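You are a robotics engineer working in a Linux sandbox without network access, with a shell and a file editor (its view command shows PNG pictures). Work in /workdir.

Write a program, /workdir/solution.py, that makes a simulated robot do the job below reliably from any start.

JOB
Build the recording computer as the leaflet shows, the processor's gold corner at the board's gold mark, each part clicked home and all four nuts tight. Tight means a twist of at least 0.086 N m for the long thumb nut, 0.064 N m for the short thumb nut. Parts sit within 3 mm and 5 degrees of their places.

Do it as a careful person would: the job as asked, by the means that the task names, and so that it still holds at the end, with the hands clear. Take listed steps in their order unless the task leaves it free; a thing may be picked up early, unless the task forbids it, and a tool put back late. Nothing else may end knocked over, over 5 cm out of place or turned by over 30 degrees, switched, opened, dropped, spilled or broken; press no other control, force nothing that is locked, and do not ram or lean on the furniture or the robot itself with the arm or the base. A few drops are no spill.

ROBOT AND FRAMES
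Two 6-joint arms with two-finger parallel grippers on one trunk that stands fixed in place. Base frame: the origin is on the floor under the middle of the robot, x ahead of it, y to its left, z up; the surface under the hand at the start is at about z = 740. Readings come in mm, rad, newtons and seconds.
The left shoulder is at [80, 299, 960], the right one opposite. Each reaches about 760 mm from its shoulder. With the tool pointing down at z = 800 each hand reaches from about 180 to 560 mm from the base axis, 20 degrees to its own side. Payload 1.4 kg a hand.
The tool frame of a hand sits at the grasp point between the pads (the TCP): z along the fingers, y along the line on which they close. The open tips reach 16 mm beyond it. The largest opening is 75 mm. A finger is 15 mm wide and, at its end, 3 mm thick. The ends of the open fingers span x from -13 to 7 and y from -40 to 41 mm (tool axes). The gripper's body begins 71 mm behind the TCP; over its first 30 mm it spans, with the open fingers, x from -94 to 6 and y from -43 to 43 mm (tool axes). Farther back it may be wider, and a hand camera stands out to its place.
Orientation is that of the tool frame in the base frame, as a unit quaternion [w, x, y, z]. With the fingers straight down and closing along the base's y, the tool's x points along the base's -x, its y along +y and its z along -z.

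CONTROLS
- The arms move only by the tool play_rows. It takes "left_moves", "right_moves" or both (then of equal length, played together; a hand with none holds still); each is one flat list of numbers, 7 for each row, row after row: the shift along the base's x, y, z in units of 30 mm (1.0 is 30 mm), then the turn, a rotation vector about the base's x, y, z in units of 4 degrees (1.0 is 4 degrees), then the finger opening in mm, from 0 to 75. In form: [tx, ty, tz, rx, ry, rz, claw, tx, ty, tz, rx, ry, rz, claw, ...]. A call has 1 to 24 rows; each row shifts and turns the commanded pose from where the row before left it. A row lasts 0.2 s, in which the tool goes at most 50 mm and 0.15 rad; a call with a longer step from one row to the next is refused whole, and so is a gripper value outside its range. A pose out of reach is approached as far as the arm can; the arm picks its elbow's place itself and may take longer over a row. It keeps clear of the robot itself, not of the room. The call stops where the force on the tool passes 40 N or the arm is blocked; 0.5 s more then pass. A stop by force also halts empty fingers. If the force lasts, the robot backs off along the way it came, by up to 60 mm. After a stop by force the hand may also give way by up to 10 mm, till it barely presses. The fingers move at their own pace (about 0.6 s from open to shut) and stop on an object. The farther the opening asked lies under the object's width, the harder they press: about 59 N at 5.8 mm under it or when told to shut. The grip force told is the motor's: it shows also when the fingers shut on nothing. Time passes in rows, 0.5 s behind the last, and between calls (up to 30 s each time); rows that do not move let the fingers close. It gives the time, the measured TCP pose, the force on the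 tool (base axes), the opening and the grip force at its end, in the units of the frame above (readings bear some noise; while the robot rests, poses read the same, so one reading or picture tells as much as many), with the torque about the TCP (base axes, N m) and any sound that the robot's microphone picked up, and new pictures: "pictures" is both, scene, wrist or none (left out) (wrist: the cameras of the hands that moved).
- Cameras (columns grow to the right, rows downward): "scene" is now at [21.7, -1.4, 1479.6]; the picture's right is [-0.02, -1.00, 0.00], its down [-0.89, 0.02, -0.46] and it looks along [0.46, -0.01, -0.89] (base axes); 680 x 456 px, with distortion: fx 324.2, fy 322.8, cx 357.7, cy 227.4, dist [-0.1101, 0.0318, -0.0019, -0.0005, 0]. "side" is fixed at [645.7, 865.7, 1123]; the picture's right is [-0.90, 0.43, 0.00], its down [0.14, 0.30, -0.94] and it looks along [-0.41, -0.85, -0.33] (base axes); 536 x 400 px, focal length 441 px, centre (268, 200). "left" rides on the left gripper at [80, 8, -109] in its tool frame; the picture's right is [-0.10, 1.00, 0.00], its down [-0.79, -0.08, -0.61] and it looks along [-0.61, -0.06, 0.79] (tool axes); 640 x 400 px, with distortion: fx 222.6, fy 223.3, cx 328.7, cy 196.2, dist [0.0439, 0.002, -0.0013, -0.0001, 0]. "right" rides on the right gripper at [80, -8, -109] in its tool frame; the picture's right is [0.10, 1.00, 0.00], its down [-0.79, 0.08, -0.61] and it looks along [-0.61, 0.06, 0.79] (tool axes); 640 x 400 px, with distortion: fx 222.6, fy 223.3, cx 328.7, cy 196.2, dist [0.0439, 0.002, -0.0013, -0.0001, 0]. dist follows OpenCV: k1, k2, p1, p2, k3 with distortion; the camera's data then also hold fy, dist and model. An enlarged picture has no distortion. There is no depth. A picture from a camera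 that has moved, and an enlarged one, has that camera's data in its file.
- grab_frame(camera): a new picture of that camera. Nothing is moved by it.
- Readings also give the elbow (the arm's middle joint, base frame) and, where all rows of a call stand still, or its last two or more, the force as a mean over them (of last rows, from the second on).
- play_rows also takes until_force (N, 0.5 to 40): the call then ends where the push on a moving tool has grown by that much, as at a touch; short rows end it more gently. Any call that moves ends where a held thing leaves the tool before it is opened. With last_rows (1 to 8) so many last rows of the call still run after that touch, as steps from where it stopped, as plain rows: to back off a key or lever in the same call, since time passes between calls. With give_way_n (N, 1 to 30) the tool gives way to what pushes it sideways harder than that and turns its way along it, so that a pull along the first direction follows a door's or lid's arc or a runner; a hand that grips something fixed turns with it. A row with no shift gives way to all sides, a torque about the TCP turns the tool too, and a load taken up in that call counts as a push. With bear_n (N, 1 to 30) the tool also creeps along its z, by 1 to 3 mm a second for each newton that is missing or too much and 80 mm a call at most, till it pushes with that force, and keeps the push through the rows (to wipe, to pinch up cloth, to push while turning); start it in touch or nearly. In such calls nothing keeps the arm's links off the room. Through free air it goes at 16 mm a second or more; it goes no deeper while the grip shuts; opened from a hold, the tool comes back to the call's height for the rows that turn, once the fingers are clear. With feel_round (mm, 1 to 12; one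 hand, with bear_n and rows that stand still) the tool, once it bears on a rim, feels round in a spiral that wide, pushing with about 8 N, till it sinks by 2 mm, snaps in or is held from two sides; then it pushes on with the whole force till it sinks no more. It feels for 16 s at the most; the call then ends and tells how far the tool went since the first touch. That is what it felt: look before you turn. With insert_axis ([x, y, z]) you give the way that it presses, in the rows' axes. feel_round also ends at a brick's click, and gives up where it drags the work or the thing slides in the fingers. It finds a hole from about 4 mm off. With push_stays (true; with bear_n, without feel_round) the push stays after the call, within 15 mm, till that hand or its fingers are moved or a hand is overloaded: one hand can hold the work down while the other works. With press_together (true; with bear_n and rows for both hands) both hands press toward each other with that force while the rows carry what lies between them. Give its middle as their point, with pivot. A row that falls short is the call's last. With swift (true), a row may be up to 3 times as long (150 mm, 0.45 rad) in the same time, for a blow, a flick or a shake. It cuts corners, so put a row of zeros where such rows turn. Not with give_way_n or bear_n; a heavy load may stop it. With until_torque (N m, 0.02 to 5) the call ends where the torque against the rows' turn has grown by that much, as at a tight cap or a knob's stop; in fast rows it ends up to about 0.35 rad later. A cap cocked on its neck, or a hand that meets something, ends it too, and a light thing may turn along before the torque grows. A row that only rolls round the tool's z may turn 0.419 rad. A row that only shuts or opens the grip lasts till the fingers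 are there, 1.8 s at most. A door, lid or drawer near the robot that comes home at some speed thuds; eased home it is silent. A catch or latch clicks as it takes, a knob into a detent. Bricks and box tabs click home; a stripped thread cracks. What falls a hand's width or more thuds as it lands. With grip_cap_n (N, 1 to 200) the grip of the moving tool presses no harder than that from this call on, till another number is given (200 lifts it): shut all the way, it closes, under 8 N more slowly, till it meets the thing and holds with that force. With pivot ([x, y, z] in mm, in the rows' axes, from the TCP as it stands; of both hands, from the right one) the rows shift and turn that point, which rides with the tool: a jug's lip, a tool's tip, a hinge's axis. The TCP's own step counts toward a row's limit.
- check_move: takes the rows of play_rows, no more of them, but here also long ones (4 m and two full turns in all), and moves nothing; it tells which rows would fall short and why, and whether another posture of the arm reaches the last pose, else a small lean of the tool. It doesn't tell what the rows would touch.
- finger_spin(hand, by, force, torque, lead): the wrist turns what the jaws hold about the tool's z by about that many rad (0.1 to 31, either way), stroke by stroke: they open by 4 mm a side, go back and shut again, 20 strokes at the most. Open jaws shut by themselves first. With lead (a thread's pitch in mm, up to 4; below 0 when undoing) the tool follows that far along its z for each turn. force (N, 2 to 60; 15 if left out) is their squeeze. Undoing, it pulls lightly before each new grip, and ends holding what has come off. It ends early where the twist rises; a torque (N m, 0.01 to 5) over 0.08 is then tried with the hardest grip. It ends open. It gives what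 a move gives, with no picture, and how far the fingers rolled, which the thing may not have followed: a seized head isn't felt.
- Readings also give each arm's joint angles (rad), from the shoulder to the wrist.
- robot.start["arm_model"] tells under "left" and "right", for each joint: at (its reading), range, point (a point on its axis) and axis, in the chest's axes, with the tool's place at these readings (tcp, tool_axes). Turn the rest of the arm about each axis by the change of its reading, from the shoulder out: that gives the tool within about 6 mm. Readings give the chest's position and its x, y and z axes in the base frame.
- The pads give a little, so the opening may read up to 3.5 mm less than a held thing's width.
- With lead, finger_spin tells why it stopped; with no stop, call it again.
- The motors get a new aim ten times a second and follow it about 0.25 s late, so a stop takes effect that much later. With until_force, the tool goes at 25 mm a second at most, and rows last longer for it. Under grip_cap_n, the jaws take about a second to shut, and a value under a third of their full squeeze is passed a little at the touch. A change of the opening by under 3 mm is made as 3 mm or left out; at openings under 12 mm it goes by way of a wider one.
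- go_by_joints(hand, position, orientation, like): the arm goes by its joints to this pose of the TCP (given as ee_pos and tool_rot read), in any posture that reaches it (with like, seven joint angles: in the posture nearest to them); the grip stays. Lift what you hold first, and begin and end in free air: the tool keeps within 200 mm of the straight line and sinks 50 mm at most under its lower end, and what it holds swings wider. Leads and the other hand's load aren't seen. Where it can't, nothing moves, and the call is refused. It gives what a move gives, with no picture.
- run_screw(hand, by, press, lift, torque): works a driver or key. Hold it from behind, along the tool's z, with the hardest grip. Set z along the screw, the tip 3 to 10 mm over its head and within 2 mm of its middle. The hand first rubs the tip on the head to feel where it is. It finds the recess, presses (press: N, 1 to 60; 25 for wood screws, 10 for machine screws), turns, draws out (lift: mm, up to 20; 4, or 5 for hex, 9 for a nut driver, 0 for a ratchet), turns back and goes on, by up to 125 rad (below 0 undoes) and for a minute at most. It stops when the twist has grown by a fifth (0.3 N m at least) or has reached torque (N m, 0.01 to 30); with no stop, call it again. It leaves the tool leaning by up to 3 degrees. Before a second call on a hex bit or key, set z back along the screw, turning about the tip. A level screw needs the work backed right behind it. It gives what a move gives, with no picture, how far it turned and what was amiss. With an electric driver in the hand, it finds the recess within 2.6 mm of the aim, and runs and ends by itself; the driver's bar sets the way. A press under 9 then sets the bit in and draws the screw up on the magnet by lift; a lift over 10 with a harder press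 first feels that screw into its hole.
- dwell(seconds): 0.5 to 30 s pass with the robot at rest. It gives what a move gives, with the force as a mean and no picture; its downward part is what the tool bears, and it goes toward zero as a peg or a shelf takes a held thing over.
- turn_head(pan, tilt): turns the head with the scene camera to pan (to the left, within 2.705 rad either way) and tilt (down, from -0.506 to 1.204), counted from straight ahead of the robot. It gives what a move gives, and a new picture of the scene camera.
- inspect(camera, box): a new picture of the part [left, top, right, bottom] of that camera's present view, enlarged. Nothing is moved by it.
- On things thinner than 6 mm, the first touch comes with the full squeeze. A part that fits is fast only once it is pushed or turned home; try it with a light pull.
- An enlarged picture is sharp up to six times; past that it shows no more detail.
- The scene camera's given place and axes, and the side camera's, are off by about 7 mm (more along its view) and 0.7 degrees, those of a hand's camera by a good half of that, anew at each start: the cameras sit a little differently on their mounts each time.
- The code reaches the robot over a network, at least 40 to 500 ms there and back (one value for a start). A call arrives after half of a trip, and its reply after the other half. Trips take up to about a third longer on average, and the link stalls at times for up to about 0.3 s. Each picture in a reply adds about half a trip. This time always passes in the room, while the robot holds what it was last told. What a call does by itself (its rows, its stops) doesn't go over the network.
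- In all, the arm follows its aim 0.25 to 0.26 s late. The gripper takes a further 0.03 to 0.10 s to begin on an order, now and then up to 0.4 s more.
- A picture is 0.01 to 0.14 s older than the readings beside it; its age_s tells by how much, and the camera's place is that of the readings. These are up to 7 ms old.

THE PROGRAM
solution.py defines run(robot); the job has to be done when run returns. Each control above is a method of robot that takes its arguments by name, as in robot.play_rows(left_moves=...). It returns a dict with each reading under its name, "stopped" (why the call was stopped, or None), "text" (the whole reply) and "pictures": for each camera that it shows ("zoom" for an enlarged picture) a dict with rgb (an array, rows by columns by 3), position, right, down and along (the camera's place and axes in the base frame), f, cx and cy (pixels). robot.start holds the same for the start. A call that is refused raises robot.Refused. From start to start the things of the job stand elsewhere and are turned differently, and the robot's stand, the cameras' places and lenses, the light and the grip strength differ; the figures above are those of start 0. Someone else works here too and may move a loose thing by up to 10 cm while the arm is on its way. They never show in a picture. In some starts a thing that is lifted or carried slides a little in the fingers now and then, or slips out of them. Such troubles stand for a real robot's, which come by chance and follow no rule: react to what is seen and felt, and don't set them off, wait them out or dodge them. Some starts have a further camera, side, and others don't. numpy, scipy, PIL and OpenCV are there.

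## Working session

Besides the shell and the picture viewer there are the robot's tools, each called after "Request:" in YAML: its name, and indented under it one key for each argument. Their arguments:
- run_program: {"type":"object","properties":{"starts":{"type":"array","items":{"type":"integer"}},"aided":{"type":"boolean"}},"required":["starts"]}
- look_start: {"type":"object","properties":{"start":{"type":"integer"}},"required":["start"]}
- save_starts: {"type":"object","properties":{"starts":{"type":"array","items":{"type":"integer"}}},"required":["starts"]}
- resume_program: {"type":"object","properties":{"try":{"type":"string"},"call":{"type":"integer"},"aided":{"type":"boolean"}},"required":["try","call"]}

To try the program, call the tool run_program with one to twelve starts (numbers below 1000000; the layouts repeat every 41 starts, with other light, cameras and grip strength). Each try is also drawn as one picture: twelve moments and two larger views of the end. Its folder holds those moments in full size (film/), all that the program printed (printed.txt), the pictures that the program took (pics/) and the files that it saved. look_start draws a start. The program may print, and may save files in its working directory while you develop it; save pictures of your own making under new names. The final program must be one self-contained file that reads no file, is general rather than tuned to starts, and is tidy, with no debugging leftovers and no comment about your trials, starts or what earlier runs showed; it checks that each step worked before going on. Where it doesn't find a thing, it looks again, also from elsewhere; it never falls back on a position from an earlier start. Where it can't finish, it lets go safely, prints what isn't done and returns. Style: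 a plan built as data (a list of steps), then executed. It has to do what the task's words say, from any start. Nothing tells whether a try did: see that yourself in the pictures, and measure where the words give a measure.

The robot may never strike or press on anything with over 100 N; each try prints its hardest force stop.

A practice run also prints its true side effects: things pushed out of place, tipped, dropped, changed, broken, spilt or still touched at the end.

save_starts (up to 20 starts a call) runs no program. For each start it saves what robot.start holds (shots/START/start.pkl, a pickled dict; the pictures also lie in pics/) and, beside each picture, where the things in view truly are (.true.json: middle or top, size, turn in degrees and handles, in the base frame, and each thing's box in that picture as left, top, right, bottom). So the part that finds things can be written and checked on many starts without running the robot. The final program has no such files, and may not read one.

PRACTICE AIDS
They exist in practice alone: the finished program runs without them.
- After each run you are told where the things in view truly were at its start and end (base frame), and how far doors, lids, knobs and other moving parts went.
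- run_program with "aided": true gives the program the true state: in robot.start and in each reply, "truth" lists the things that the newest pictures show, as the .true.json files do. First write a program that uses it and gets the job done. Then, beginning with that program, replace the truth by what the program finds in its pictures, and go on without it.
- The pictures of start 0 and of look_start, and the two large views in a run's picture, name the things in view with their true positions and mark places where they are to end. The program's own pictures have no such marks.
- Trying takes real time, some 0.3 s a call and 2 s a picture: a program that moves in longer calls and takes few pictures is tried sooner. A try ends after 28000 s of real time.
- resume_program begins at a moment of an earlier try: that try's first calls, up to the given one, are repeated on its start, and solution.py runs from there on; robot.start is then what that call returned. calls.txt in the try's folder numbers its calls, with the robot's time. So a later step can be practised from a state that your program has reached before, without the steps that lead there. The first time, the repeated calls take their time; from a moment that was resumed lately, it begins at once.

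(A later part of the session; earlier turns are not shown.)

View /workdir/runs/002_start0/z_leaf.png

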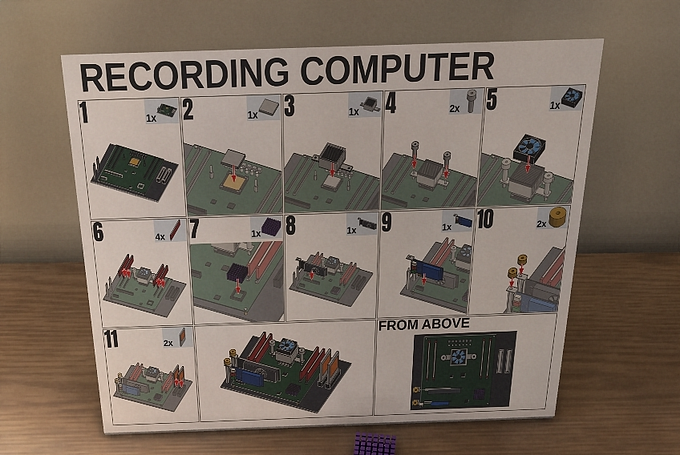

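View /workdir/runs/002_start0/z_l1.png

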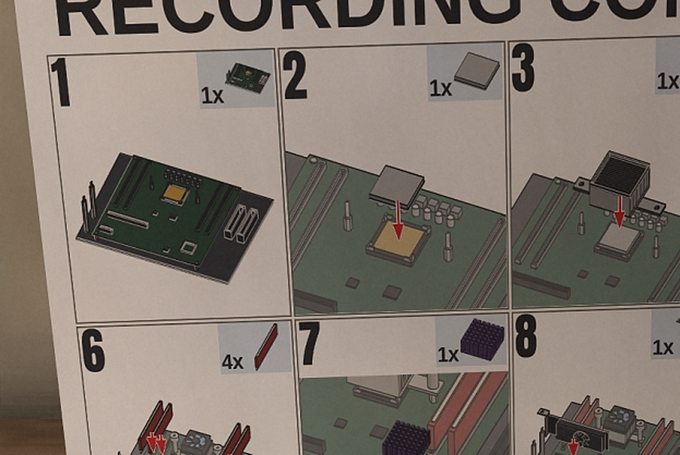

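View /workdir/runs/002_start0/z_l2.png

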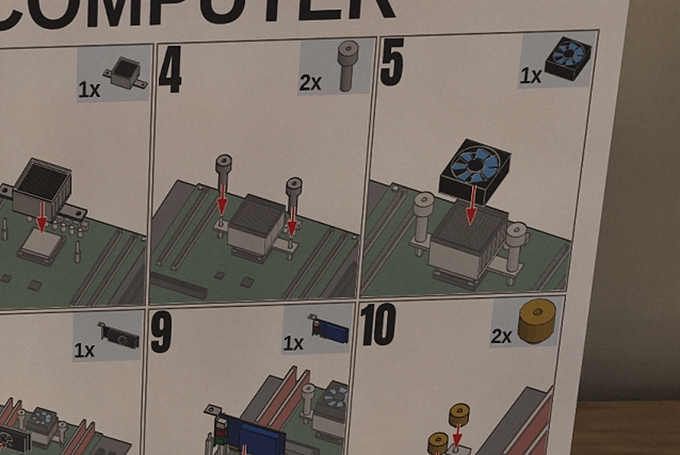

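View /workdir/runs/002_start0/z_board.png

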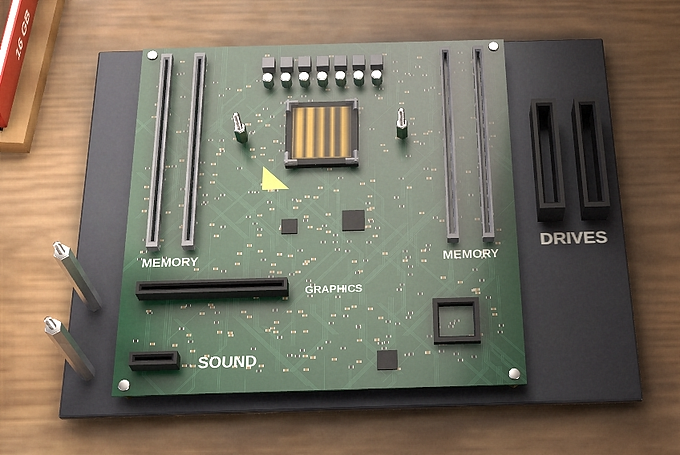

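View /workdir/runs/002_start0/z_l5.png

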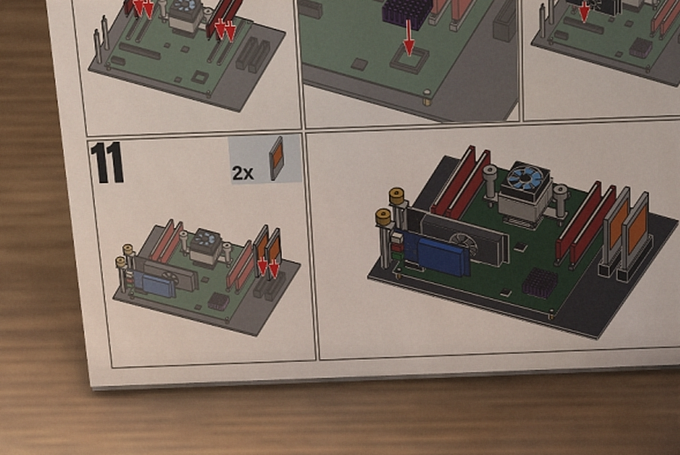

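View /workdir/runs/002_start0/z_l6.png

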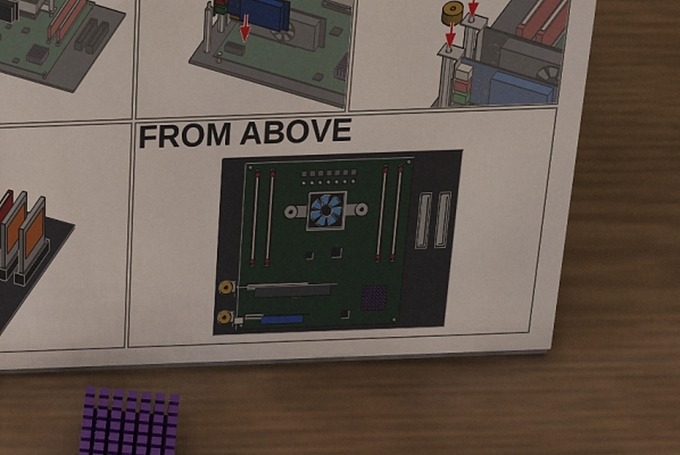

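View /workdir/runs/002_start0/z_left.png

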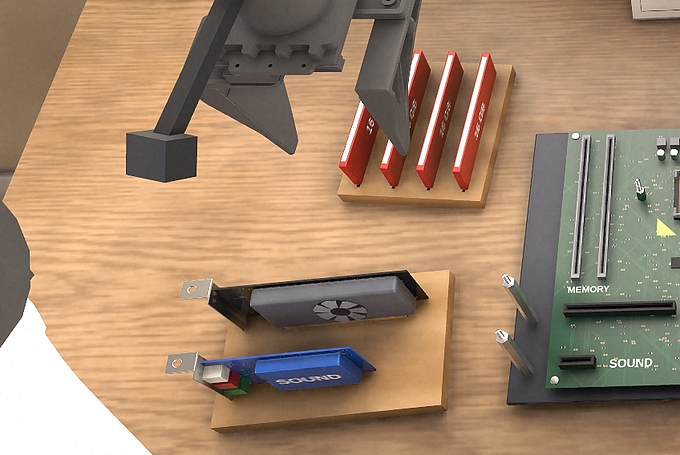

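View /workdir/runs/002_start0/z_right.png

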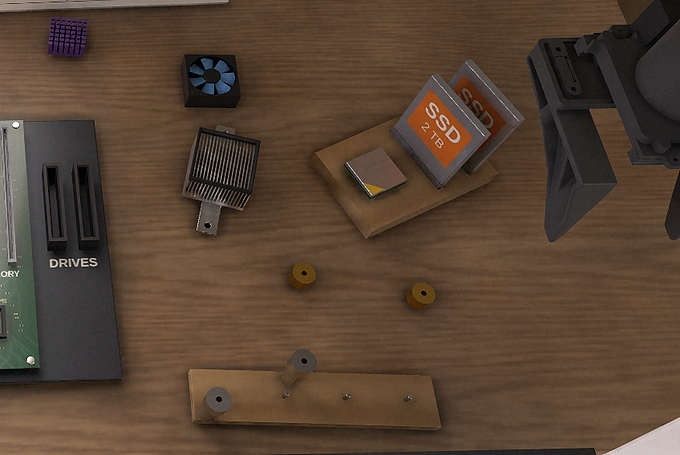

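View /workdir/runs/002_start0/film.png

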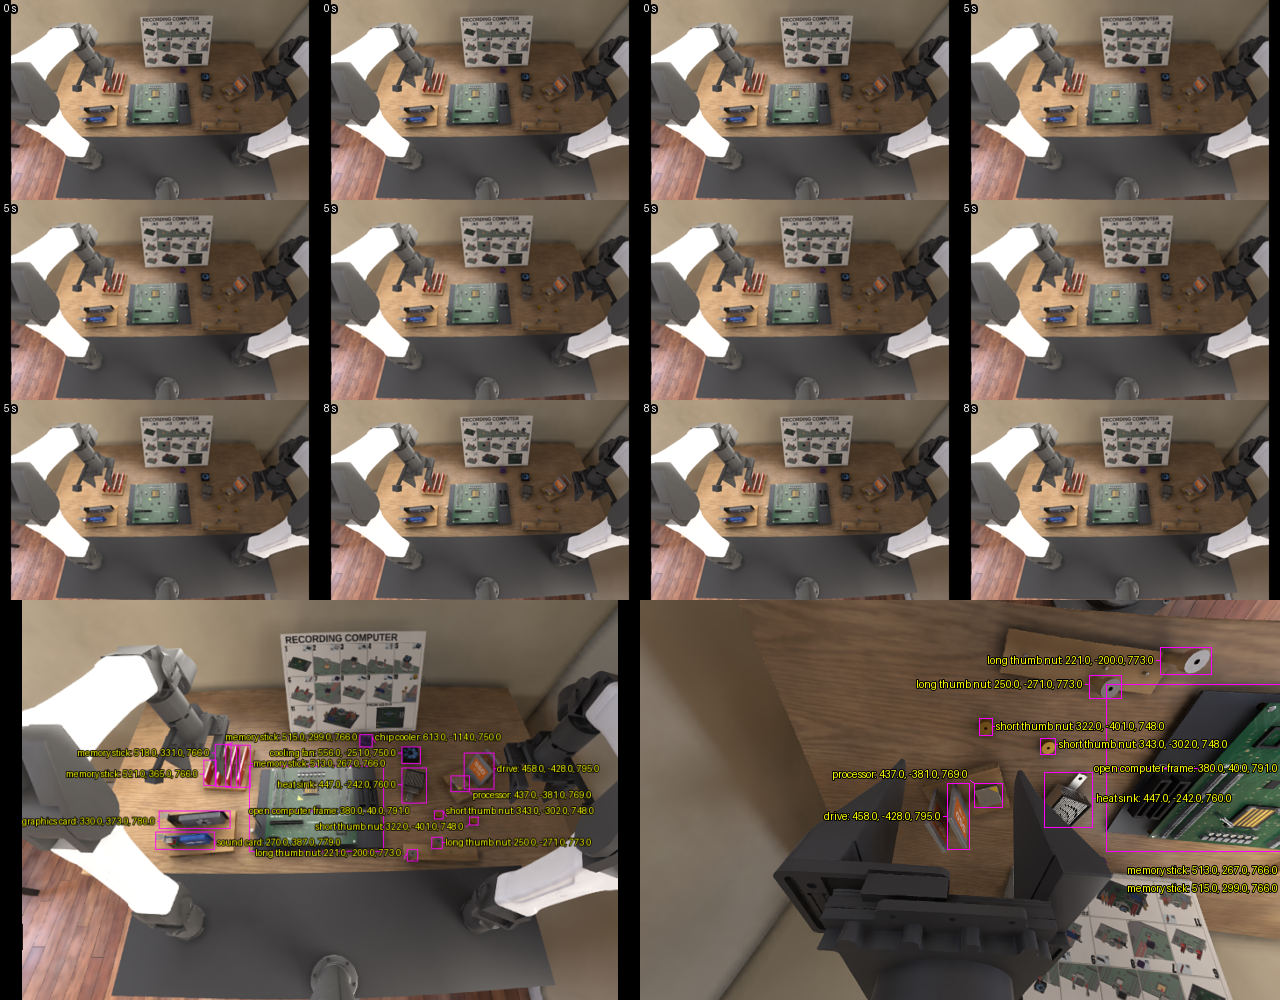

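```bash
cd /workdir && mkdir -p v && python3 -c "
import json,pickle
from PIL import Image
import numpy as np
for s in range(20):
    d=json.load(open('shots/%d/pics/000_scene.true.json'%s))
    st=pickle.load(open('shots/%d/start.pkl'%s,'rb'))
    print('---',s, st['left_ee_pos'], st['right_ee_pos'], st['head pan, tilt'], list(st['pictures'].keys()), st['pictures']['scene']['position'], st['chest position'])
    print('; '.join('%s %d %d %d y%d'%(t['name'].replace('thumb nut','').replace('memory stick','ram').replace('open computer ',''),*t['centre'],t['yaw']) for t in d['things']))
for g in range(2):
    im=Image.new('RGB',(3*560,3*300))
    for i in range(9):
        s=g*9+i+1
        a=Image.open('shots/%d/pics/000_scene.png'%s).crop((70,20,630,320))
        im.paste(a,((i%3)*560,(i//3)*300))
    im.save('v/sheet%d.png'%g)
"
```

```text
--- 0 [366.1, 279.7, 965.7] [283.1, -425.7, 963.9] [-0.021, 1.087] ['scene', 'right', 'left', 'side'] [ 2.1700e+01 -1.4000e+00  1.4796e+03] [0.1, -0.0, 959.8]
frame 380 40 791 y-89; processor 437 -381 769 y-66; heat sink 447 -242 760 y163; long  221 -200 773 y39; long  250 -271 773 y56; cooling fan 556 -251 750 y-92; ram 521 365 766 y-94; ram 518 331 766 y-94; ram 515 299 766 y-94; ram 513 267 766 y-94; chip cooler 613 -114 750 y-8; graphics card 330 373 780 y-85; sound card 270 387 779 y-85; short  343 -302 748 y-158; short  322 -401 748 y-3; drive 458 -428 795 y-66
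--- 1 [318.3, 234.3, 965.4] [286.9, -418.5, 999.8] [0.145, 0.995] ['scene', 'right', 'left', 'side'] [  28.5   10.8 1485.1] [0.2, 0.2, 960.0]
frame 467 14 791 y-97; processor 467 -239 769 y-69; heat sink 659 -497 760 y-25; long  285 -72 763 y-83; long  281 -157 763 y118; cooling fan 509 -460 750 y74; ram 523 360 766 y-89; ram 524 325 766 y-89; ram 525 293 766 y-89; ram 526 261 766 y-89; chip cooler 686 -351 750 y-64; graphics card 467 481 752 y142; sound card 314 349 779 y-95; short  267 -359 758 y-137; short  339 -245 748 y57; drive 485 -288 795 y-69
--- 2 [302.8, 341.1, 1002.1] [273.7, 0.0, 965.6] [0.293, 1.121] ['scene', 'right', 'left', 'side'] [  16.4   18.8 1477.5] [0.1, -0.1, 959.9]
frame 306 127 791 y-94; processor 389 -265 769 y-73; heat sink 529 -122 760 y79; long  268 -108 763 y-11; long  218 -164 773 y-112; cooling fan 418 -122 750 y-96; ram 500 457 766 y-74; ram 509 424 766 y-74; ram 518 393 766 y-74; ram 527 362 766 y-74; chip cooler 353 -112 750 y0; graphics card 288 440 780 y-83; sound card 214 537 757 y-93; short  212 -261 759 y-144; short  286 -208 748 y-92; drive 405 -315 795 y-73
--- 3 [291.8, 263.9, 1012.7] [308.3, -374.9, 962.9] [0.15, 1.086] ['scene', 'right', 'left', 'side'] [  21.1   10.2 1479.8] [-0.1, -0.0, 960.0]
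frame 357 131 791 y-4; processor 480 -239 769 y-120; heat sink 489 -79 760 y-2; long  265 -106 763 y59; long  271 -197 773 y44; cooling fan 341 -429 750 y-6; ram 436 428 766 y-72; ram 447 396 766 y-72; ram 457 365 766 y-72; ram 467 335 766 y-72; chip cooler 520 -419 750 y36; graphics card 271 416 780 y-77; sound card 210 422 779 y-77; short  276 -246 758 y-58; drive 453 -284 795 y-120; drive 435 -315 795 y-120
--- 4 [281.0, 181.3, 1024.0] [290.3, -414.1, 964.3] [-0.014, 1.093] ['scene', 'right', 'left', 'side'] [ 2.1400e+01 -9.0000e-01  1.4794e+03] [-0.1, -0.1, 960.0]
frame 393 65 791 y-180; processor 468 -269 769 y-96; heat sink 371 -173 760 y-7; long  213 -201 773 y167; long  232 -239 773 y-86; cooling fan 541 -472 750 y-67; ram 542 401 766 y-90; ram 542 367 766 y-90; ram 542 335 766 y-90; ram 542 303 766 y-90; chip cooler 328 -313 750 y-54; graphics card 435 531 752 y-40; sound card 294 343 779 y-72; short  371 -248 748 y74; short  338 -377 748 y-142; drive 463 -321 795 y-96
--- 5 [246.8, 308.6, 1001.5] [310.1, -366.5, 963.8] [0.213, 1.094] ['scene', 'right', 'left', 'side'] [  19.8   14.2 1479.3] [-0.0, -0.1, 960.0]
frame 412 149 791 y13; processor 561 -211 769 y-107; heat sink 362 -260 760 y161; long  231 -101 773 y41; long  239 -160 773 y-96; cooling fan 462 -392 750 y128; ram 475 449 766 y-88; ram 476 414 766 y-88; ram 477 382 766 y-88; ram 479 350 766 y-88; chip cooler 438 -62 750 y30; graphics card 479 533 752 y-172; sound card 249 543 757 y-83; short  213 -261 758 y75; short  278 -373 748 y90; drive 546 -261 795 y-107
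--- 6 [259.0, 297.5, 998.4] [311.4, -366.1, 965.7] [0.209, 1.124] ['scene', 'right', 'left', 'side'] [  17.4   13.5 1477.2] [-0.1, -0.1, 960.0]
frame 390 150 791 y174; processor 467 -180 769 y-86; heat sink 351 -107 760 y87; long  234 -76 763 y155; long  287 -208 748 y-89; cooling fan 318 -325 750 y-92; ram 485 435 766 y-91; ram 485 401 766 y-91; ram 484 369 766 y-91; ram 484 337 766 y-91; chip cooler 582 -189 750 y-106; graphics card 561 519 752 y174; sound card 256 481 779 y-83; short  369 -227 748 y140; short  384 -290 748 y64; drive 470 -232 795 y-86
--- 7 [311.0, 245.1, 1009.1] [298.1, -403.7, 965.0] [0.161, 0.932] ['scene', 'right', 'left', 'side'] [  31.6   12.6 1491. ] [0.1, -0.0, 959.9]
frame 469 88 791 y-3; processor 558 -268 769 y-60; heat sink 437 -204 760 y-108; long  308 -84 763 y-48; long  305 -152 763 y2; cooling fan 543 -118 750 y-113; ram 538 400 766 y-68; ram 551 368 766 y-68; ram 563 338 766 y-68; ram 575 309 766 y-68; chip cooler 471 -470 750 y-103; graphics card 385 368 780 y-92; sound card 275 416 753 y-98; short  333 -261 758 y129; short  387 -324 749 y87; drive 584 -313 795 y-60
--- 8 [312.9, 116.4, 965.8] [263.3, -461.4, 964.6] [-0.155, 1.035] ['scene', 'right', 'left', 'side'] [  24.8  -11.1 1483.3] [-0.1, 0.0, 960.0]
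frame 442 -45 791 y-87; processor 606 -332 769 y-100; heat sink 464 -424 760 y71; long  404 -274 763 y30; long  299 -288 773 y-81; cooling fan 323 -526 750 y-27; ram 584 302 766 y-83; ram 588 268 766 y-83; ram 592 236 766 y-83; ram 595 204 766 y-83; chip cooler 487 -282 750 y-169; graphics card 361 271 780 y-88; sound card 302 288 779 y-88; short  305 -379 758 y-85; short  363 -442 748 y164; drive 597 -383 795 y-100
--- 9 [354.8, 257.2, 966.5] [291.5, -413.2, 964.2] [0.073, 1.089] ['scene', 'right', 'left', 'side'] [  23.9    5.2 1474.8] [-0.1, 0.2, 959.8]
frame 417 -6 791 y-2; processor 537 -227 769 y-59; heat sink 381 -250 760 y-88; long  313 -197 763 y-66; long  268 -234 773 y125; cooling fan 307 -457 750 y74; ram 462 363 766 y-68; ram 474 331 766 y-68; ram 486 301 766 y-68; ram 498 271 766 y-68; chip cooler 373 -369 750 y7; graphics card 322 379 780 y-91; sound card 377 547 748 y-38; short  220 -296 748 y89; short  309 -349 748 y-113; drive 563 -272 795 y-59
--- 10 [333.5, 267.0, 966.5] [266.1, -58.5, 1010.7] [0.201, 1.129] ['scene', 'right', 'left', 'side'] [  17.2   12.8 1477. ] [0.1, 0.0, 960.0]
frame 407 41 791 y-88; processor 519 -271 769 y-115; heat sink 358 -226 760 y-86; long  285 -201 763 y-28; long  189 -264 773 y-97; cooling fan 361 -378 750 y-102; ram 506 419 766 y-92; ram 504 385 766 y-92; ram 503 353 766 y-92; ram 502 321 766 y-92; chip cooler 206 -114 750 y141; graphics card 361 427 752 y96; sound card 220 395 779 y-94; short  275 -251 748 y-171; short  274 -354 748 y-40; drive 496 -318 795 y-115
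--- 11 [289.6, 165.6, 1013.3] [261.1, -78.7, 1022.6] [-0.155, 1.11] ['scene', 'right', 'left', 'side'] [  19.3  -10.2 1478.1] [-0.1, 0.0, 960.1]
frame 328 -29 791 y-86; processor 478 -280 769 y-89; heat sink 298 -328 760 y-93; long  237 -256 763 y-170; long  210 -328 773 y102; cooling fan 332 -510 750 y132; ram 420 335 766 y-86; ram 422 301 766 y-86; ram 424 269 766 y-86; ram 426 237 766 y-86; chip cooler 516 -91 750 y58; graphics card 276 298 780 y-89; sound card 216 316 779 y-89; short  184 -397 758 y-95; short  382 -417 748 y20; drive 479 -332 795 y-89
--- 12 [338.8, 318.7, 965.5] [273.3, 5.9, 965.3] [0.29, 1.148] ['scene', 'right', 'left', 'side'] [  14.4   18.  1475.8] [-0.2, 0.0, 960.2]
frame 310 71 791 y-99; processor 546 -223 769 y-103; heat sink 330 -208 760 y75; long  245 -167 763 y-100; long  184 -273 773 y-92; cooling fan 390 -340 750 y-38; ram 468 419 766 y-87; ram 470 384 766 y-87; ram 471 353 766 y-87; ram 473 321 766 y-87; chip cooler 289 -451 750 y99; graphics card 279 389 780 y-99; sound card 219 533 756 y-80; short  266 -363 748 y-81; drive 534 -274 795 y-103; drive 527 -309 795 y-103
--- 13 [337.3, 207.0, 986.4] [276.4, -442.4, 964.5] [-0.148, 1.058] ['scene', 'right', 'left', 'side'] [  23.2  -10.3 1481.7] [-0.1, 0.1, 960.2]
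frame 458 -27 791 y-82; processor 600 -338 769 y-71; heat sink 419 -330 760 y-102; long  278 -129 763 y158; long  300 -384 773 y-90; cooling fan 514 -509 750 y139; ram 496 332 766 y-89; ram 496 297 766 y-89; ram 497 265 766 y-89; ram 497 233 766 y-89; chip cooler 367 -512 750 y33; graphics card 364 314 780 y-84; sound card 304 328 779 y-84; short  516 -300 748 y77; short  255 -493 749 y-91; drive 617 -387 795 y-71
--- 14 [189.2, 528.1, 966.2] [273.8, -11.2, 965.6] [0.22, 1.026] ['scene', 'right', 'left', 'side'] [  24.4   15.8 1483.9] [0.1, 0.1, 960.0]
frame 516 158 791 y-78; processor 672 -164 769 y-79; heat sink 536 -135 760 y86; long  447 -130 763 y-101; long  402 -165 763 y142; cooling fan 418 -337 750 y68; ram 564 492 766 y-89; ram 565 458 766 y-89; ram 565 426 766 y-89; ram 566 394 766 y-89; chip cooler 508 -281 750 y64; graphics card 607 601 752 y-178; sound card 316 529 760 y25; short  319 -139 749 y-98; short  346 -231 758 y127; drive 682 -215 795 y-79
--- 15 [313.6, 239.1, 1020.6] [287.3, -423.4, 964.3] [-0.009, 1.107] ['scene', 'right', 'left', 'side'] [ 2.0300e+01 -6.0000e-01  1.4784e+03] [-0.0, -0.0, 960.2]
frame 455 14 791 y-80; processor 481 -280 769 y-88; heat sink 368 -278 760 y-101; long  232 -141 763 y68; long  299 -279 763 y41; cooling fan 409 -472 750 y-51; ram 515 373 766 y-102; ram 508 340 766 y-102; ram 501 309 766 y-102; ram 495 277 766 y-102; chip cooler 605 -411 750 y-74; graphics card 250 174 758 y173; sound card 271 359 779 y-81; short  268 -349 758 y-74; short  335 -476 748 y101; drive 483 -332 795 y-88
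--- 16 [313.4, 300.2, 1022.1] [306.3, -377.5, 964.1] [0.105, 1.072] ['scene', 'right', 'left', 'side'] [  22.5    7.3 1480.7] [0.0, 0.1, 959.8]
frame 359 123 791 y-93; processor 494 -262 769 y-104; heat sink 359 -140 760 y-177; long  254 -113 763 y85; long  340 -213 763 y43; cooling fan 249 -408 750 y129; ram 547 456 766 y-105; ram 538 423 766 y-105; ram 529 392 766 y-105; ram 521 361 766 y-105; chip cooler 555 127 750 y164; graphics card 343 478 780 y-84; sound card 283 491 779 y-84; short  386 -261 748 y-146; short  333 -272 748 y-156; drive 481 -312 795 y-104
--- 17 [305.0, 251.8, 1019.4] [273.5, 7.9, 966.6] [0.267, 1.094] ['scene', 'right', 'left', 'side'] [  18.8   17.8 1479.2] [0.1, 0.1, 960.2]
frame 398 140 791 y85; processor 550 -190 769 y-106; heat sink 376 -145 760 y-106; long  276 -115 773 y-165; long  257 -168 773 y-98; cooling fan 314 -364 750 y126; ram 535 470 766 y-94; ram 533 435 766 y-94; ram 531 403 766 y-94; ram 528 372 766 y-94; chip cooler 484 -375 750 y-68; graphics card 300 524 780 y-85; sound card 295 398 756 y-175; short  249 -217 758 y-98; short  330 -260 748 y131; drive 536 -240 795 y-106
--- 18 [237.7, 491.4, 966.1] [281.6, -434.0, 966.2] [-0.023, 1.04] ['scene', 'right', 'left', 'side'] [  25.3   -1.7 1483. ] [-0.0, -0.0, 960.1]
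frame 508 31 791 y167; processor 573 -275 769 y-93; heat sink 472 -235 760 y-96; long  334 -205 773 y-88; long  335 -255 773 y-88; cooling fan 425 -444 750 y-128; ram 622 351 766 y-117; ram 606 321 766 y-117; ram 592 292 766 y-117; ram 577 264 766 y-117; chip cooler 588 -202 750 y-172; graphics card 412 339 780 y-95; sound card 355 363 779 y-95; short  398 -250 748 y-162; short  393 -355 748 y-82; drive 570 -327 795 y-93
--- 19 [322.1, 230.2, 990.1] [284.1, -425.8, 963.7] [0.113, 1.075] ['scene', 'right', 'left', 'side'] [  22.2    7.8 1480.6] [0.0, -0.0, 960.1]
frame 368 26 791 y-96; processor 549 -284 769 y-102; heat sink 397 -290 760 y39; long  228 -278 773 y179; long  251 -318 773 y-87; cooling fan 643 -176 750 y-111; ram 475 349 766 y-90; ram 475 315 766 y-90; ram 475 283 766 y-90; ram 475 251 766 y-90; chip cooler 547 -494 750 y47; graphics card 305 349 780 y-81; sound card 541 461 748 y148; short  290 -339 749 y97; short  360 -410 748 y65; drive 539 -335 795 y-102
```

View /workdir/v/sheet0.png

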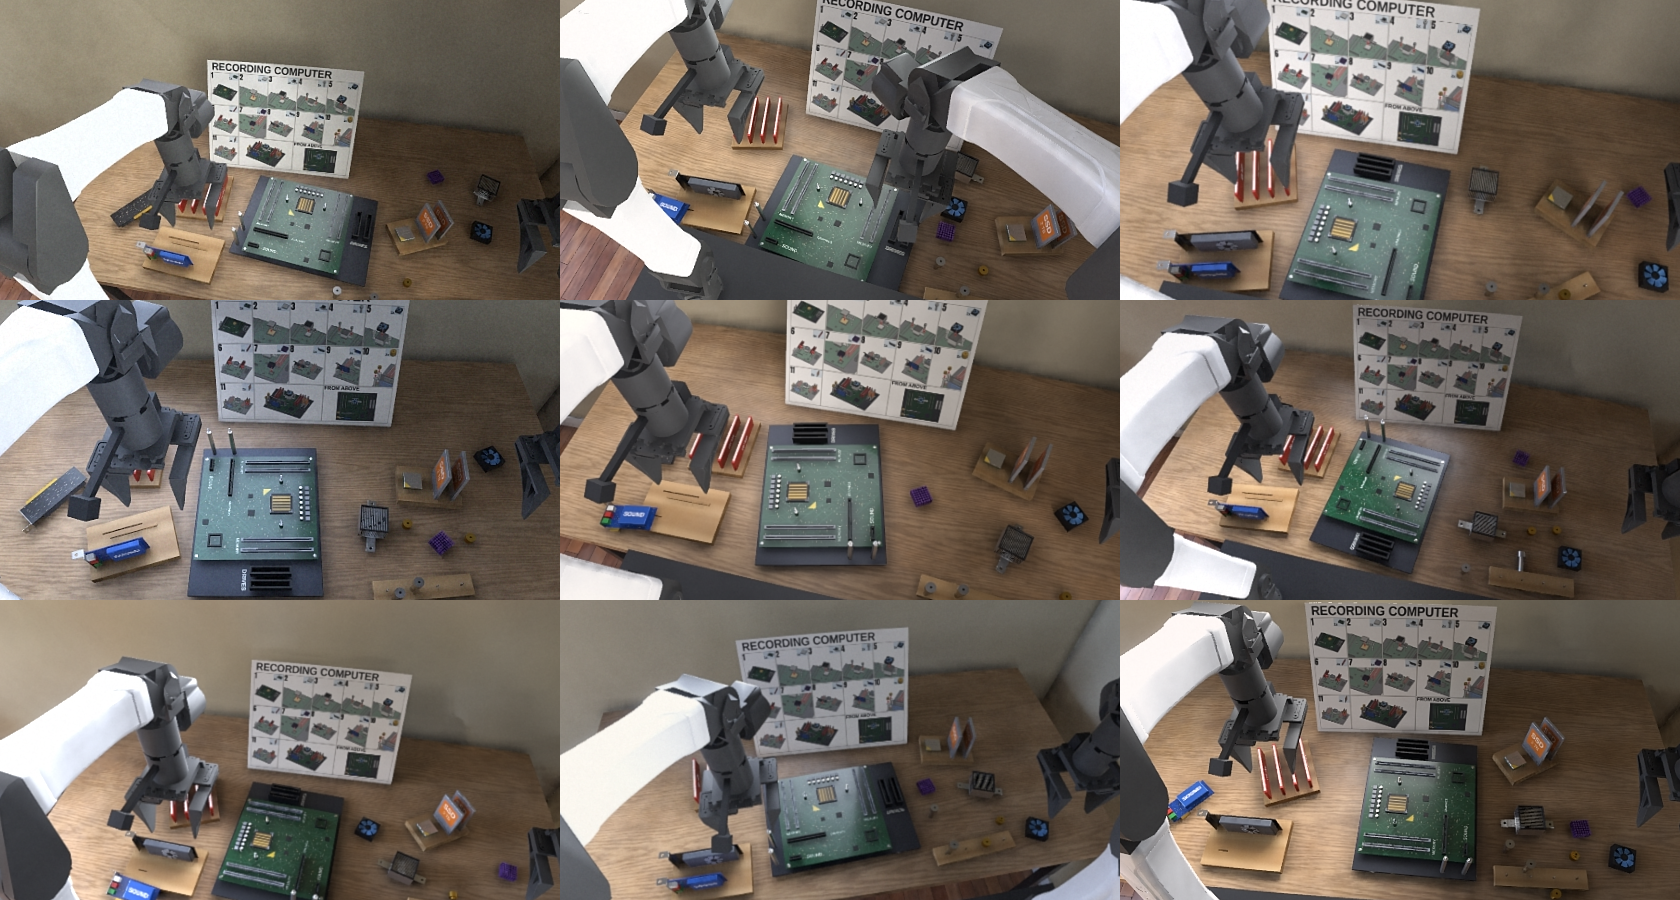

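```bash
cd /workdir && python3 -c "
import json,pickle,glob
for s in range(20):
    things={}
    for f in glob.glob('shots/%d/pics/*.true.json'%s):
        for t in json.load(open(f))['things']:
            things[(t['name'],tuple(t['centre']))]=t
    print('---',s,len(things))
    for k,t in sorted(things.items()):
        if 'nut' in k[0] or 'card' in k[0] or t['tilt']>5:
            print('  ',t['name'],[int(x) for x in t['centre']],[int(x) for x in t['size']],int(t['yaw']),'tilt',t['tilt'],t['foot_top_z'], {a:b for a,b in t.items() if a not in ('name','centre','size','yaw','tilt','foot_top_z','box')} or '')
"
```

```text
--- 0 16
   graphics card [330, 373, 780] [173, 25, 63] -85 tilt 1 [748.0, 811.0] 
   long thumb nut [221, -200, 773] [20, 20, 46] 39 tilt 0 [750.0, 796.0] 
   long thumb nut [250, -271, 773] [20, 20, 46] 56 tilt 0 [750.0, 796.0] 
   short thumb nut [322, -401, 748] [20, 20, 17] -3 tilt 0 [740.0, 757.0] 
   short thumb nut [343, -302, 748] [20, 20, 17] -158 tilt 0 [740.0, 757.0] 
   sound card [270, 387, 779] [135, 22, 63] -85 tilt 0 [748.0, 811.0] 
--- 1 16
   graphics card [467, 481, 752] [173, 25, 63] 142 tilt 90 [740.0, 765.0] 
   long thumb nut [281, -157, 763] [20, 20, 46] 118 tilt 0 [740.0, 786.0] 
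   long thumb nut [285, -72, 763] [20, 20, 46] -83 tilt 0 [740.0, 786.0] 
   short thumb nut [267, -359, 758] [20, 20, 17] -137 tilt 0 [750.0, 767.0] 
   short thumb nut [339, -245, 748] [20, 20, 17] 57 tilt 0 [740.0, 757.0] 
   sound card [314, 349, 779] [135, 22, 63] -95 tilt 0 [748.0, 811.0] 
--- 2 16
   graphics card [288, 440, 780] [173, 25, 63] -83 tilt 1 [748.0, 811.0] 
   long thumb nut [218, -164, 773] [20, 20, 46] -112 tilt 0 [750.0, 796.0] 
   long thumb nut [268, -108, 763] [20, 20, 46] -11 tilt 0 [740.0, 786.0] 
   short thumb nut [212, -261, 759] [20, 20, 17] -144 tilt 0 [751.0, 768.0] 
   short thumb nut [286, -208, 748] [20, 20, 17] -92 tilt 0 [740.0, 757.0] 
   sound card [214, 537, 757] [135, 22, 63] -93 tilt 89 [739.0, 775.0] 
--- 3 16
   graphics card [271, 416, 780] [173, 25, 63] -77 tilt 1 [748.0, 811.0] 
   long thumb nut [265, -106, 763] [20, 20, 46] 59 tilt 0 [740.0, 786.0] 
   long thumb nut [271, -197, 773] [20, 20, 46] 44 tilt 0 [750.0, 796.0] 
   short thumb nut [276, -246, 758] [20, 20, 17] -58 tilt 0 [750.0, 767.0] 
   sound card [210, 422, 779] [135, 22, 63] -77 tilt 0 [748.0, 811.0] 
--- 4 16
   graphics card [435, 531, 752] [173, 25, 63] -40 tilt 90 [740.0, 765.0] 
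   long thumb nut [213, -201, 773] [20, 20, 46] 167 tilt 0 [750.0, 796.0] 
   long thumb nut [232, -239, 773] [20, 20, 46] -86 tilt 0 [750.0, 796.0] 
   short thumb nut [338, -377, 748] [20, 20, 17] -142 tilt 0 [740.0, 757.0] 
   short thumb nut [371, -248, 748] [20, 20, 17] 74 tilt 0 [740.0, 757.0] 
   sound card [294, 343, 779] [135, 22, 63] -72 tilt 0 [748.0, 811.0] 
--- 5 16
   graphics card [479, 533, 752] [173, 25, 63] -172 tilt 90 [740.0, 765.0] 
   long thumb nut [231, -101, 773] [20, 20, 46] 41 tilt 0 [750.0, 796.0] 
   long thumb nut [239, -160, 773] [20, 20, 46] -96 tilt 0 [750.0, 796.0] 
   short thumb nut [213, -261, 758] [20, 20, 17] 75 tilt 0 [750.0, 767.0] 
   short thumb nut [278, -373, 748] [20, 20, 17] 90 tilt 0 [740.0, 757.0] 
   sound card [249, 543, 757] [135, 22, 63] -83 tilt 90 [740.0, 775.0] 
--- 6 16
   graphics card [561, 519, 752] [173, 25, 63] 174 tilt 90 [740.0, 765.0] 
   long thumb nut [234, -76, 763] [20, 20, 46] 155 tilt 0 [740.0, 786.0] 
   long thumb nut [287, -208, 748] [20, 20, 46] -89 tilt 84 [733.0, 763.0] 
   short thumb nut [369, -227, 748] [20, 20, 17] 140 tilt 0 [740.0, 757.0] 
   short thumb nut [384, -290, 748] [20, 20, 17] 64 tilt 0 [740.0, 757.0] 
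   sound card [256, 481, 779] [135, 22, 63] -83 tilt 0 [748.0, 811.0] 
--- 7 16
   graphics card [385, 368, 780] [173, 25, 63] -92 tilt 1 [748.0, 811.0] 
   long thumb nut [305, -152, 763] [20, 20, 46] 2 tilt 0 [740.0, 786.0] 
   long thumb nut [308, -84, 763] [20, 20, 46] -48 tilt 0 [740.0, 786.0] 
   short thumb nut [333, -261, 758] [20, 20, 17] 129 tilt 0 [750.0, 767.0] 
   short thumb nut [387, -324, 749] [20, 20, 17] 87 tilt 90 [736.0, 762.0] 
   sound card [275, 416, 753] [135, 22, 63] -98 tilt 72 [731.0, 776.0] 
--- 8 16
   graphics card [361, 271, 780] [173, 25, 63] -88 tilt 1 [748.0, 811.0] 
   long thumb nut [299, -288, 773] [20, 20, 46] -81 tilt 0 [750.0, 796.0] 
   long thumb nut [404, -274, 763] [20, 20, 46] 30 tilt 0 [740.0, 786.0] 
   short thumb nut [305, -379, 758] [20, 20, 17] -85 tilt 0 [750.0, 767.0] 
   short thumb nut [363, -442, 748] [20, 20, 17] 164 tilt 180 [740.0, 757.0] 
   sound card [302, 288, 779] [135, 22, 63] -88 tilt 0 [748.0, 811.0] 
--- 9 16
   graphics card [322, 379, 780] [173, 25, 63] -91 tilt 1 [748.0, 811.0] 
   long thumb nut [268, -234, 773] [20, 20, 46] 125 tilt 0 [750.0, 796.0] 
   long thumb nut [313, -197, 763] [20, 20, 46] -66 tilt 0 [740.0, 786.0] 
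   short thumb nut [220, -296, 748] [20, 20, 17] 89 tilt 0 [740.0, 757.0] 
   short thumb nut [309, -349, 748] [20, 20, 17] -113 tilt 180 [740.0, 757.0] 
   sound card [377, 547, 748] [135, 22, 63] -38 tilt 90 [733.0, 763.0] 
--- 10 16
   graphics card [361, 427, 752] [173, 25, 63] 96 tilt 90 [740.0, 765.0] 
   long thumb nut [189, -264, 773] [20, 20, 46] -97 tilt 0 [750.0, 796.0] 
   long thumb nut [285, -201, 763] [20, 20, 46] -28 tilt 0 [740.0, 786.0] 
   short thumb nut [274, -354, 748] [20, 20, 17] -40 tilt 0 [740.0, 757.0] 
   short thumb nut [275, -251, 748] [20, 20, 17] -171 tilt 0 [740.0, 757.0] 
   sound card [220, 395, 779] [135, 22, 63] -94 tilt 0 [748.0, 811.0] 
--- 11 16
   graphics card [276, 298, 780] [173, 25, 63] -89 tilt 1 [748.0, 811.0] 
   long thumb nut [210, -328, 773] [20, 20, 46] 102 tilt 0 [750.0, 796.0] 
   long thumb nut [237, -256, 763] [20, 20, 46] -170 tilt 0 [740.0, 786.0] 
   short thumb nut [184, -397, 758] [20, 20, 17] -95 tilt 0 [750.0, 767.0] 
   short thumb nut [382, -417, 748] [20, 20, 17] 20 tilt 0 [740.0, 757.0] 
   sound card [216, 316, 779] [135, 22, 63] -89 tilt 0 [748.0, 811.0] 
--- 12 16
   graphics card [279, 389, 780] [173, 25, 63] -99 tilt 1 [748.0, 811.0] 
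   long thumb nut [184, -273, 773] [20, 20, 46] -92 tilt 0 [750.0, 796.0] 
   long thumb nut [245, -167, 763] [20, 20, 46] -100 tilt 0 [740.0, 786.0] 
   short thumb nut [266, -363, 748] [20, 20, 17] -81 tilt 0 [740.0, 757.0] 
   sound card [219, 533, 756] [135, 22, 63] -80 tilt 91 [740.0, 772.0] 
--- 13 16
   graphics card [364, 314, 780] [173, 25, 63] -84 tilt 1 [748.0, 811.0] 
   long thumb nut [278, -129, 763] [20, 20, 46] 158 tilt 0 [740.0, 786.0] 
   long thumb nut [300, -384, 773] [20, 20, 46] -90 tilt 0 [750.0, 796.0] 
   short thumb nut [255, -493, 749] [20, 20, 17] -91 tilt 90 [736.0, 762.0] 
   short thumb nut [516, -300, 748] [20, 20, 17] 77 tilt 0 [740.0, 757.0] 
   sound card [304, 328, 779] [135, 22, 63] -84 tilt 0 [748.0, 811.0] 
--- 14 16
   graphics card [607, 601, 752] [173, 25, 63] -178 tilt 90 [740.0, 765.0] 
   long thumb nut [402, -165, 763] [20, 20, 46] 142 tilt 0 [740.0, 786.0] 
   long thumb nut [447, -130, 763] [20, 20, 46] -101 tilt 0 [740.0, 786.0] 
   short thumb nut [319, -139, 749] [20, 20, 17] -98 tilt 90 [736.0, 762.0] 
   short thumb nut [346, -231, 758] [20, 20, 17] 127 tilt 0 [750.0, 767.0] 
   sound card [316, 529, 760] [135, 22, 63] 25 tilt 90 [749.0, 771.0] 
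--- 15 16
   graphics card [250, 174, 758] [173, 25, 63] 173 tilt 89 [738.0, 777.0] 
   long thumb nut [232, -141, 763] [20, 20, 46] 68 tilt 0 [740.0, 786.0] 
   long thumb nut [299, -279, 763] [20, 20, 46] 41 tilt 0 [740.0, 786.0] 
   short thumb nut [268, -349, 758] [20, 20, 17] -74 tilt 0 [750.0, 767.0] 
   short thumb nut [335, -476, 748] [20, 20, 17] 101 tilt 0 [740.0, 757.0] 
   sound card [271, 359, 779] [135, 22, 63] -81 tilt 0 [748.0, 811.0] 
--- 16 16
   graphics card [343, 478, 780] [173, 25, 63] -84 tilt 1 [748.0, 811.0] 
   long thumb nut [254, -113, 763] [20, 20, 46] 85 tilt 0 [740.0, 786.0] 
   long thumb nut [340, -213, 763] [20, 20, 46] 43 tilt 0 [740.0, 786.0] 
   short thumb nut [333, -272, 748] [20, 20, 17] -156 tilt 0 [740.0, 757.0] 
   short thumb nut [386, -261, 748] [20, 20, 17] -146 tilt 0 [740.0, 757.0] 
   sound card [283, 491, 779] [135, 22, 63] -84 tilt 0 [748.0, 811.0] 
--- 17 16
   graphics card [300, 524, 780] [173, 25, 63] -85 tilt 1 [748.0, 811.0] 
   long thumb nut [257, -168, 773] [20, 20, 46] -98 tilt 0 [750.0, 796.0] 
   long thumb nut [276, -115, 773] [20, 20, 46] -165 tilt 0 [750.0, 796.0] 
   short thumb nut [249, -217, 758] [20, 20, 17] -98 tilt 0 [750.0, 767.0] 
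   short thumb nut [330, -260, 748] [20, 20, 17] 131 tilt 0 [740.0, 757.0] 
   sound card [295, 398, 756] [135, 22, 63] -175 tilt 107 [732.0, 781.0] 
--- 18 16
   graphics card [412, 339, 780] [173, 25, 63] -95 tilt 1 [748.0, 811.0] 
   long thumb nut [334, -205, 773] [20, 20, 46] -88 tilt 0 [750.0, 796.0] 
   long thumb nut [335, -255, 773] [20, 20, 46] -88 tilt 0 [750.0, 796.0] 
   short thumb nut [393, -355, 748] [20, 20, 17] -82 tilt 180 [740.0, 757.0] 
   short thumb nut [398, -250, 748] [20, 20, 17] -162 tilt 0 [740.0, 757.0] 
   sound card [355, 363, 779] [135, 22, 63] -95 tilt 0 [748.0, 811.0] 
--- 19 16
   graphics card [305, 349, 780] [173, 25, 63] -81 tilt 1 [748.0, 811.0] 
   long thumb nut [228, -278, 773] [20, 20, 46] 179 tilt 0 [750.0, 796.0] 
   long thumb nut [251, -318, 773] [20, 20, 46] -87 tilt 0 [750.0, 796.0] 
   short thumb nut [290, -339, 749] [20, 20, 17] 97 tilt 90 [736.0, 762.0] 
   short thumb nut [360, -410, 748] [20, 20, 17] 65 tilt 0 [740.0, 757.0] 
   sound card [541, 461, 748] [135, 22, 63] 148 tilt 90 [733.0, 763.0] 
```

View /workdir/v/sheet1.png

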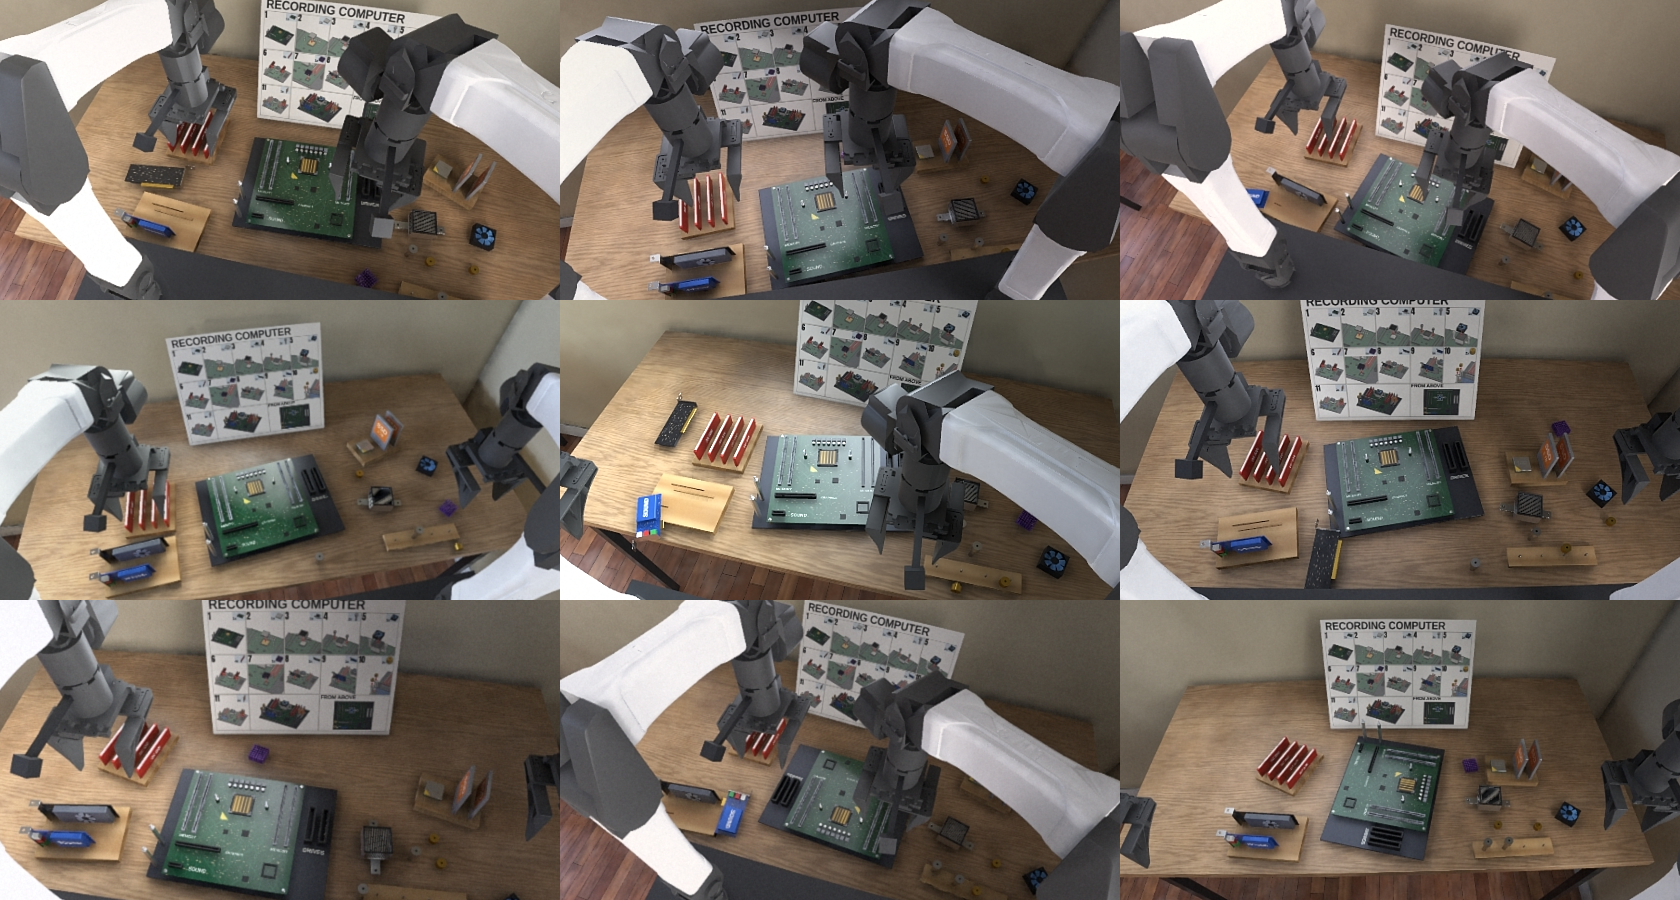

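```bash
cd /workdir && cat > solution.py <<'EOF'
import numpy as np, os, time
from PIL import Image
def run(robot):
    print(os.getcwd(), os.cpu_count(), os.path.exists('/workdir/v'))
    print(robot.start.get('truth') and robot.start['truth'][:2])
    def mv(rows, **kw):
        t=time.time()
        r=robot.play_rows(right_moves=[float(x) for row in rows for x in row], **kw)
        print(np.round(np.sum(np.array(rows)[:,:3],0)*30,2), r['time'], r['right_ee_pos'], r['right_tool_rot'], r['right_force'], r['right_grip_width'], r['stopped'], 'real %.2f'%(time.time()-t))
        return r
    r=mv([[0,0,0,0,0,0,75]])
    print(r['text']); print(r.keys())
    r=mv([[0.3,1,0,0,0,0,75]]*10)
    r=mv([[0,0,0,0,0,0,75]])
    r=mv([[0,0,-0.5,0,0,0,75]]*4)
    for ax in range(3):
        for s in (1,-1):
            for i in range(8):
                row=[0,0,0,0,0,0,75]; row[ax]=s*0.5/30
                r=mv([row])
    t=time.time(); r=robot.grab_frame(camera='right'); print('grab',time.time()-t, r['text'])
    t=time.time(); r=robot.inspect(camera='right',box=[200,100,440,250]); print('insp',time.time()-t, r['text'])
    t=time.time(); r=robot.dwell(seconds=10); print('dwell',time.time()-t, r['text'])
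    t=time.time(); r=robot.check_move(right_moves=[5,0,0,0,0,0,75,10,0,0,0,0,0,75]); print('chk',time.time()-t, r['text'], r.keys())
    t=time.time(); r=robot.turn_head(pan=0,tilt=1.1); print('head',time.time()-t, r['text'])
    t=time.process_time(); a=np.random.rand(1500,1500); a@a; print('cpu',time.process_time()-t)
EOF
```

```text
(no output)
```

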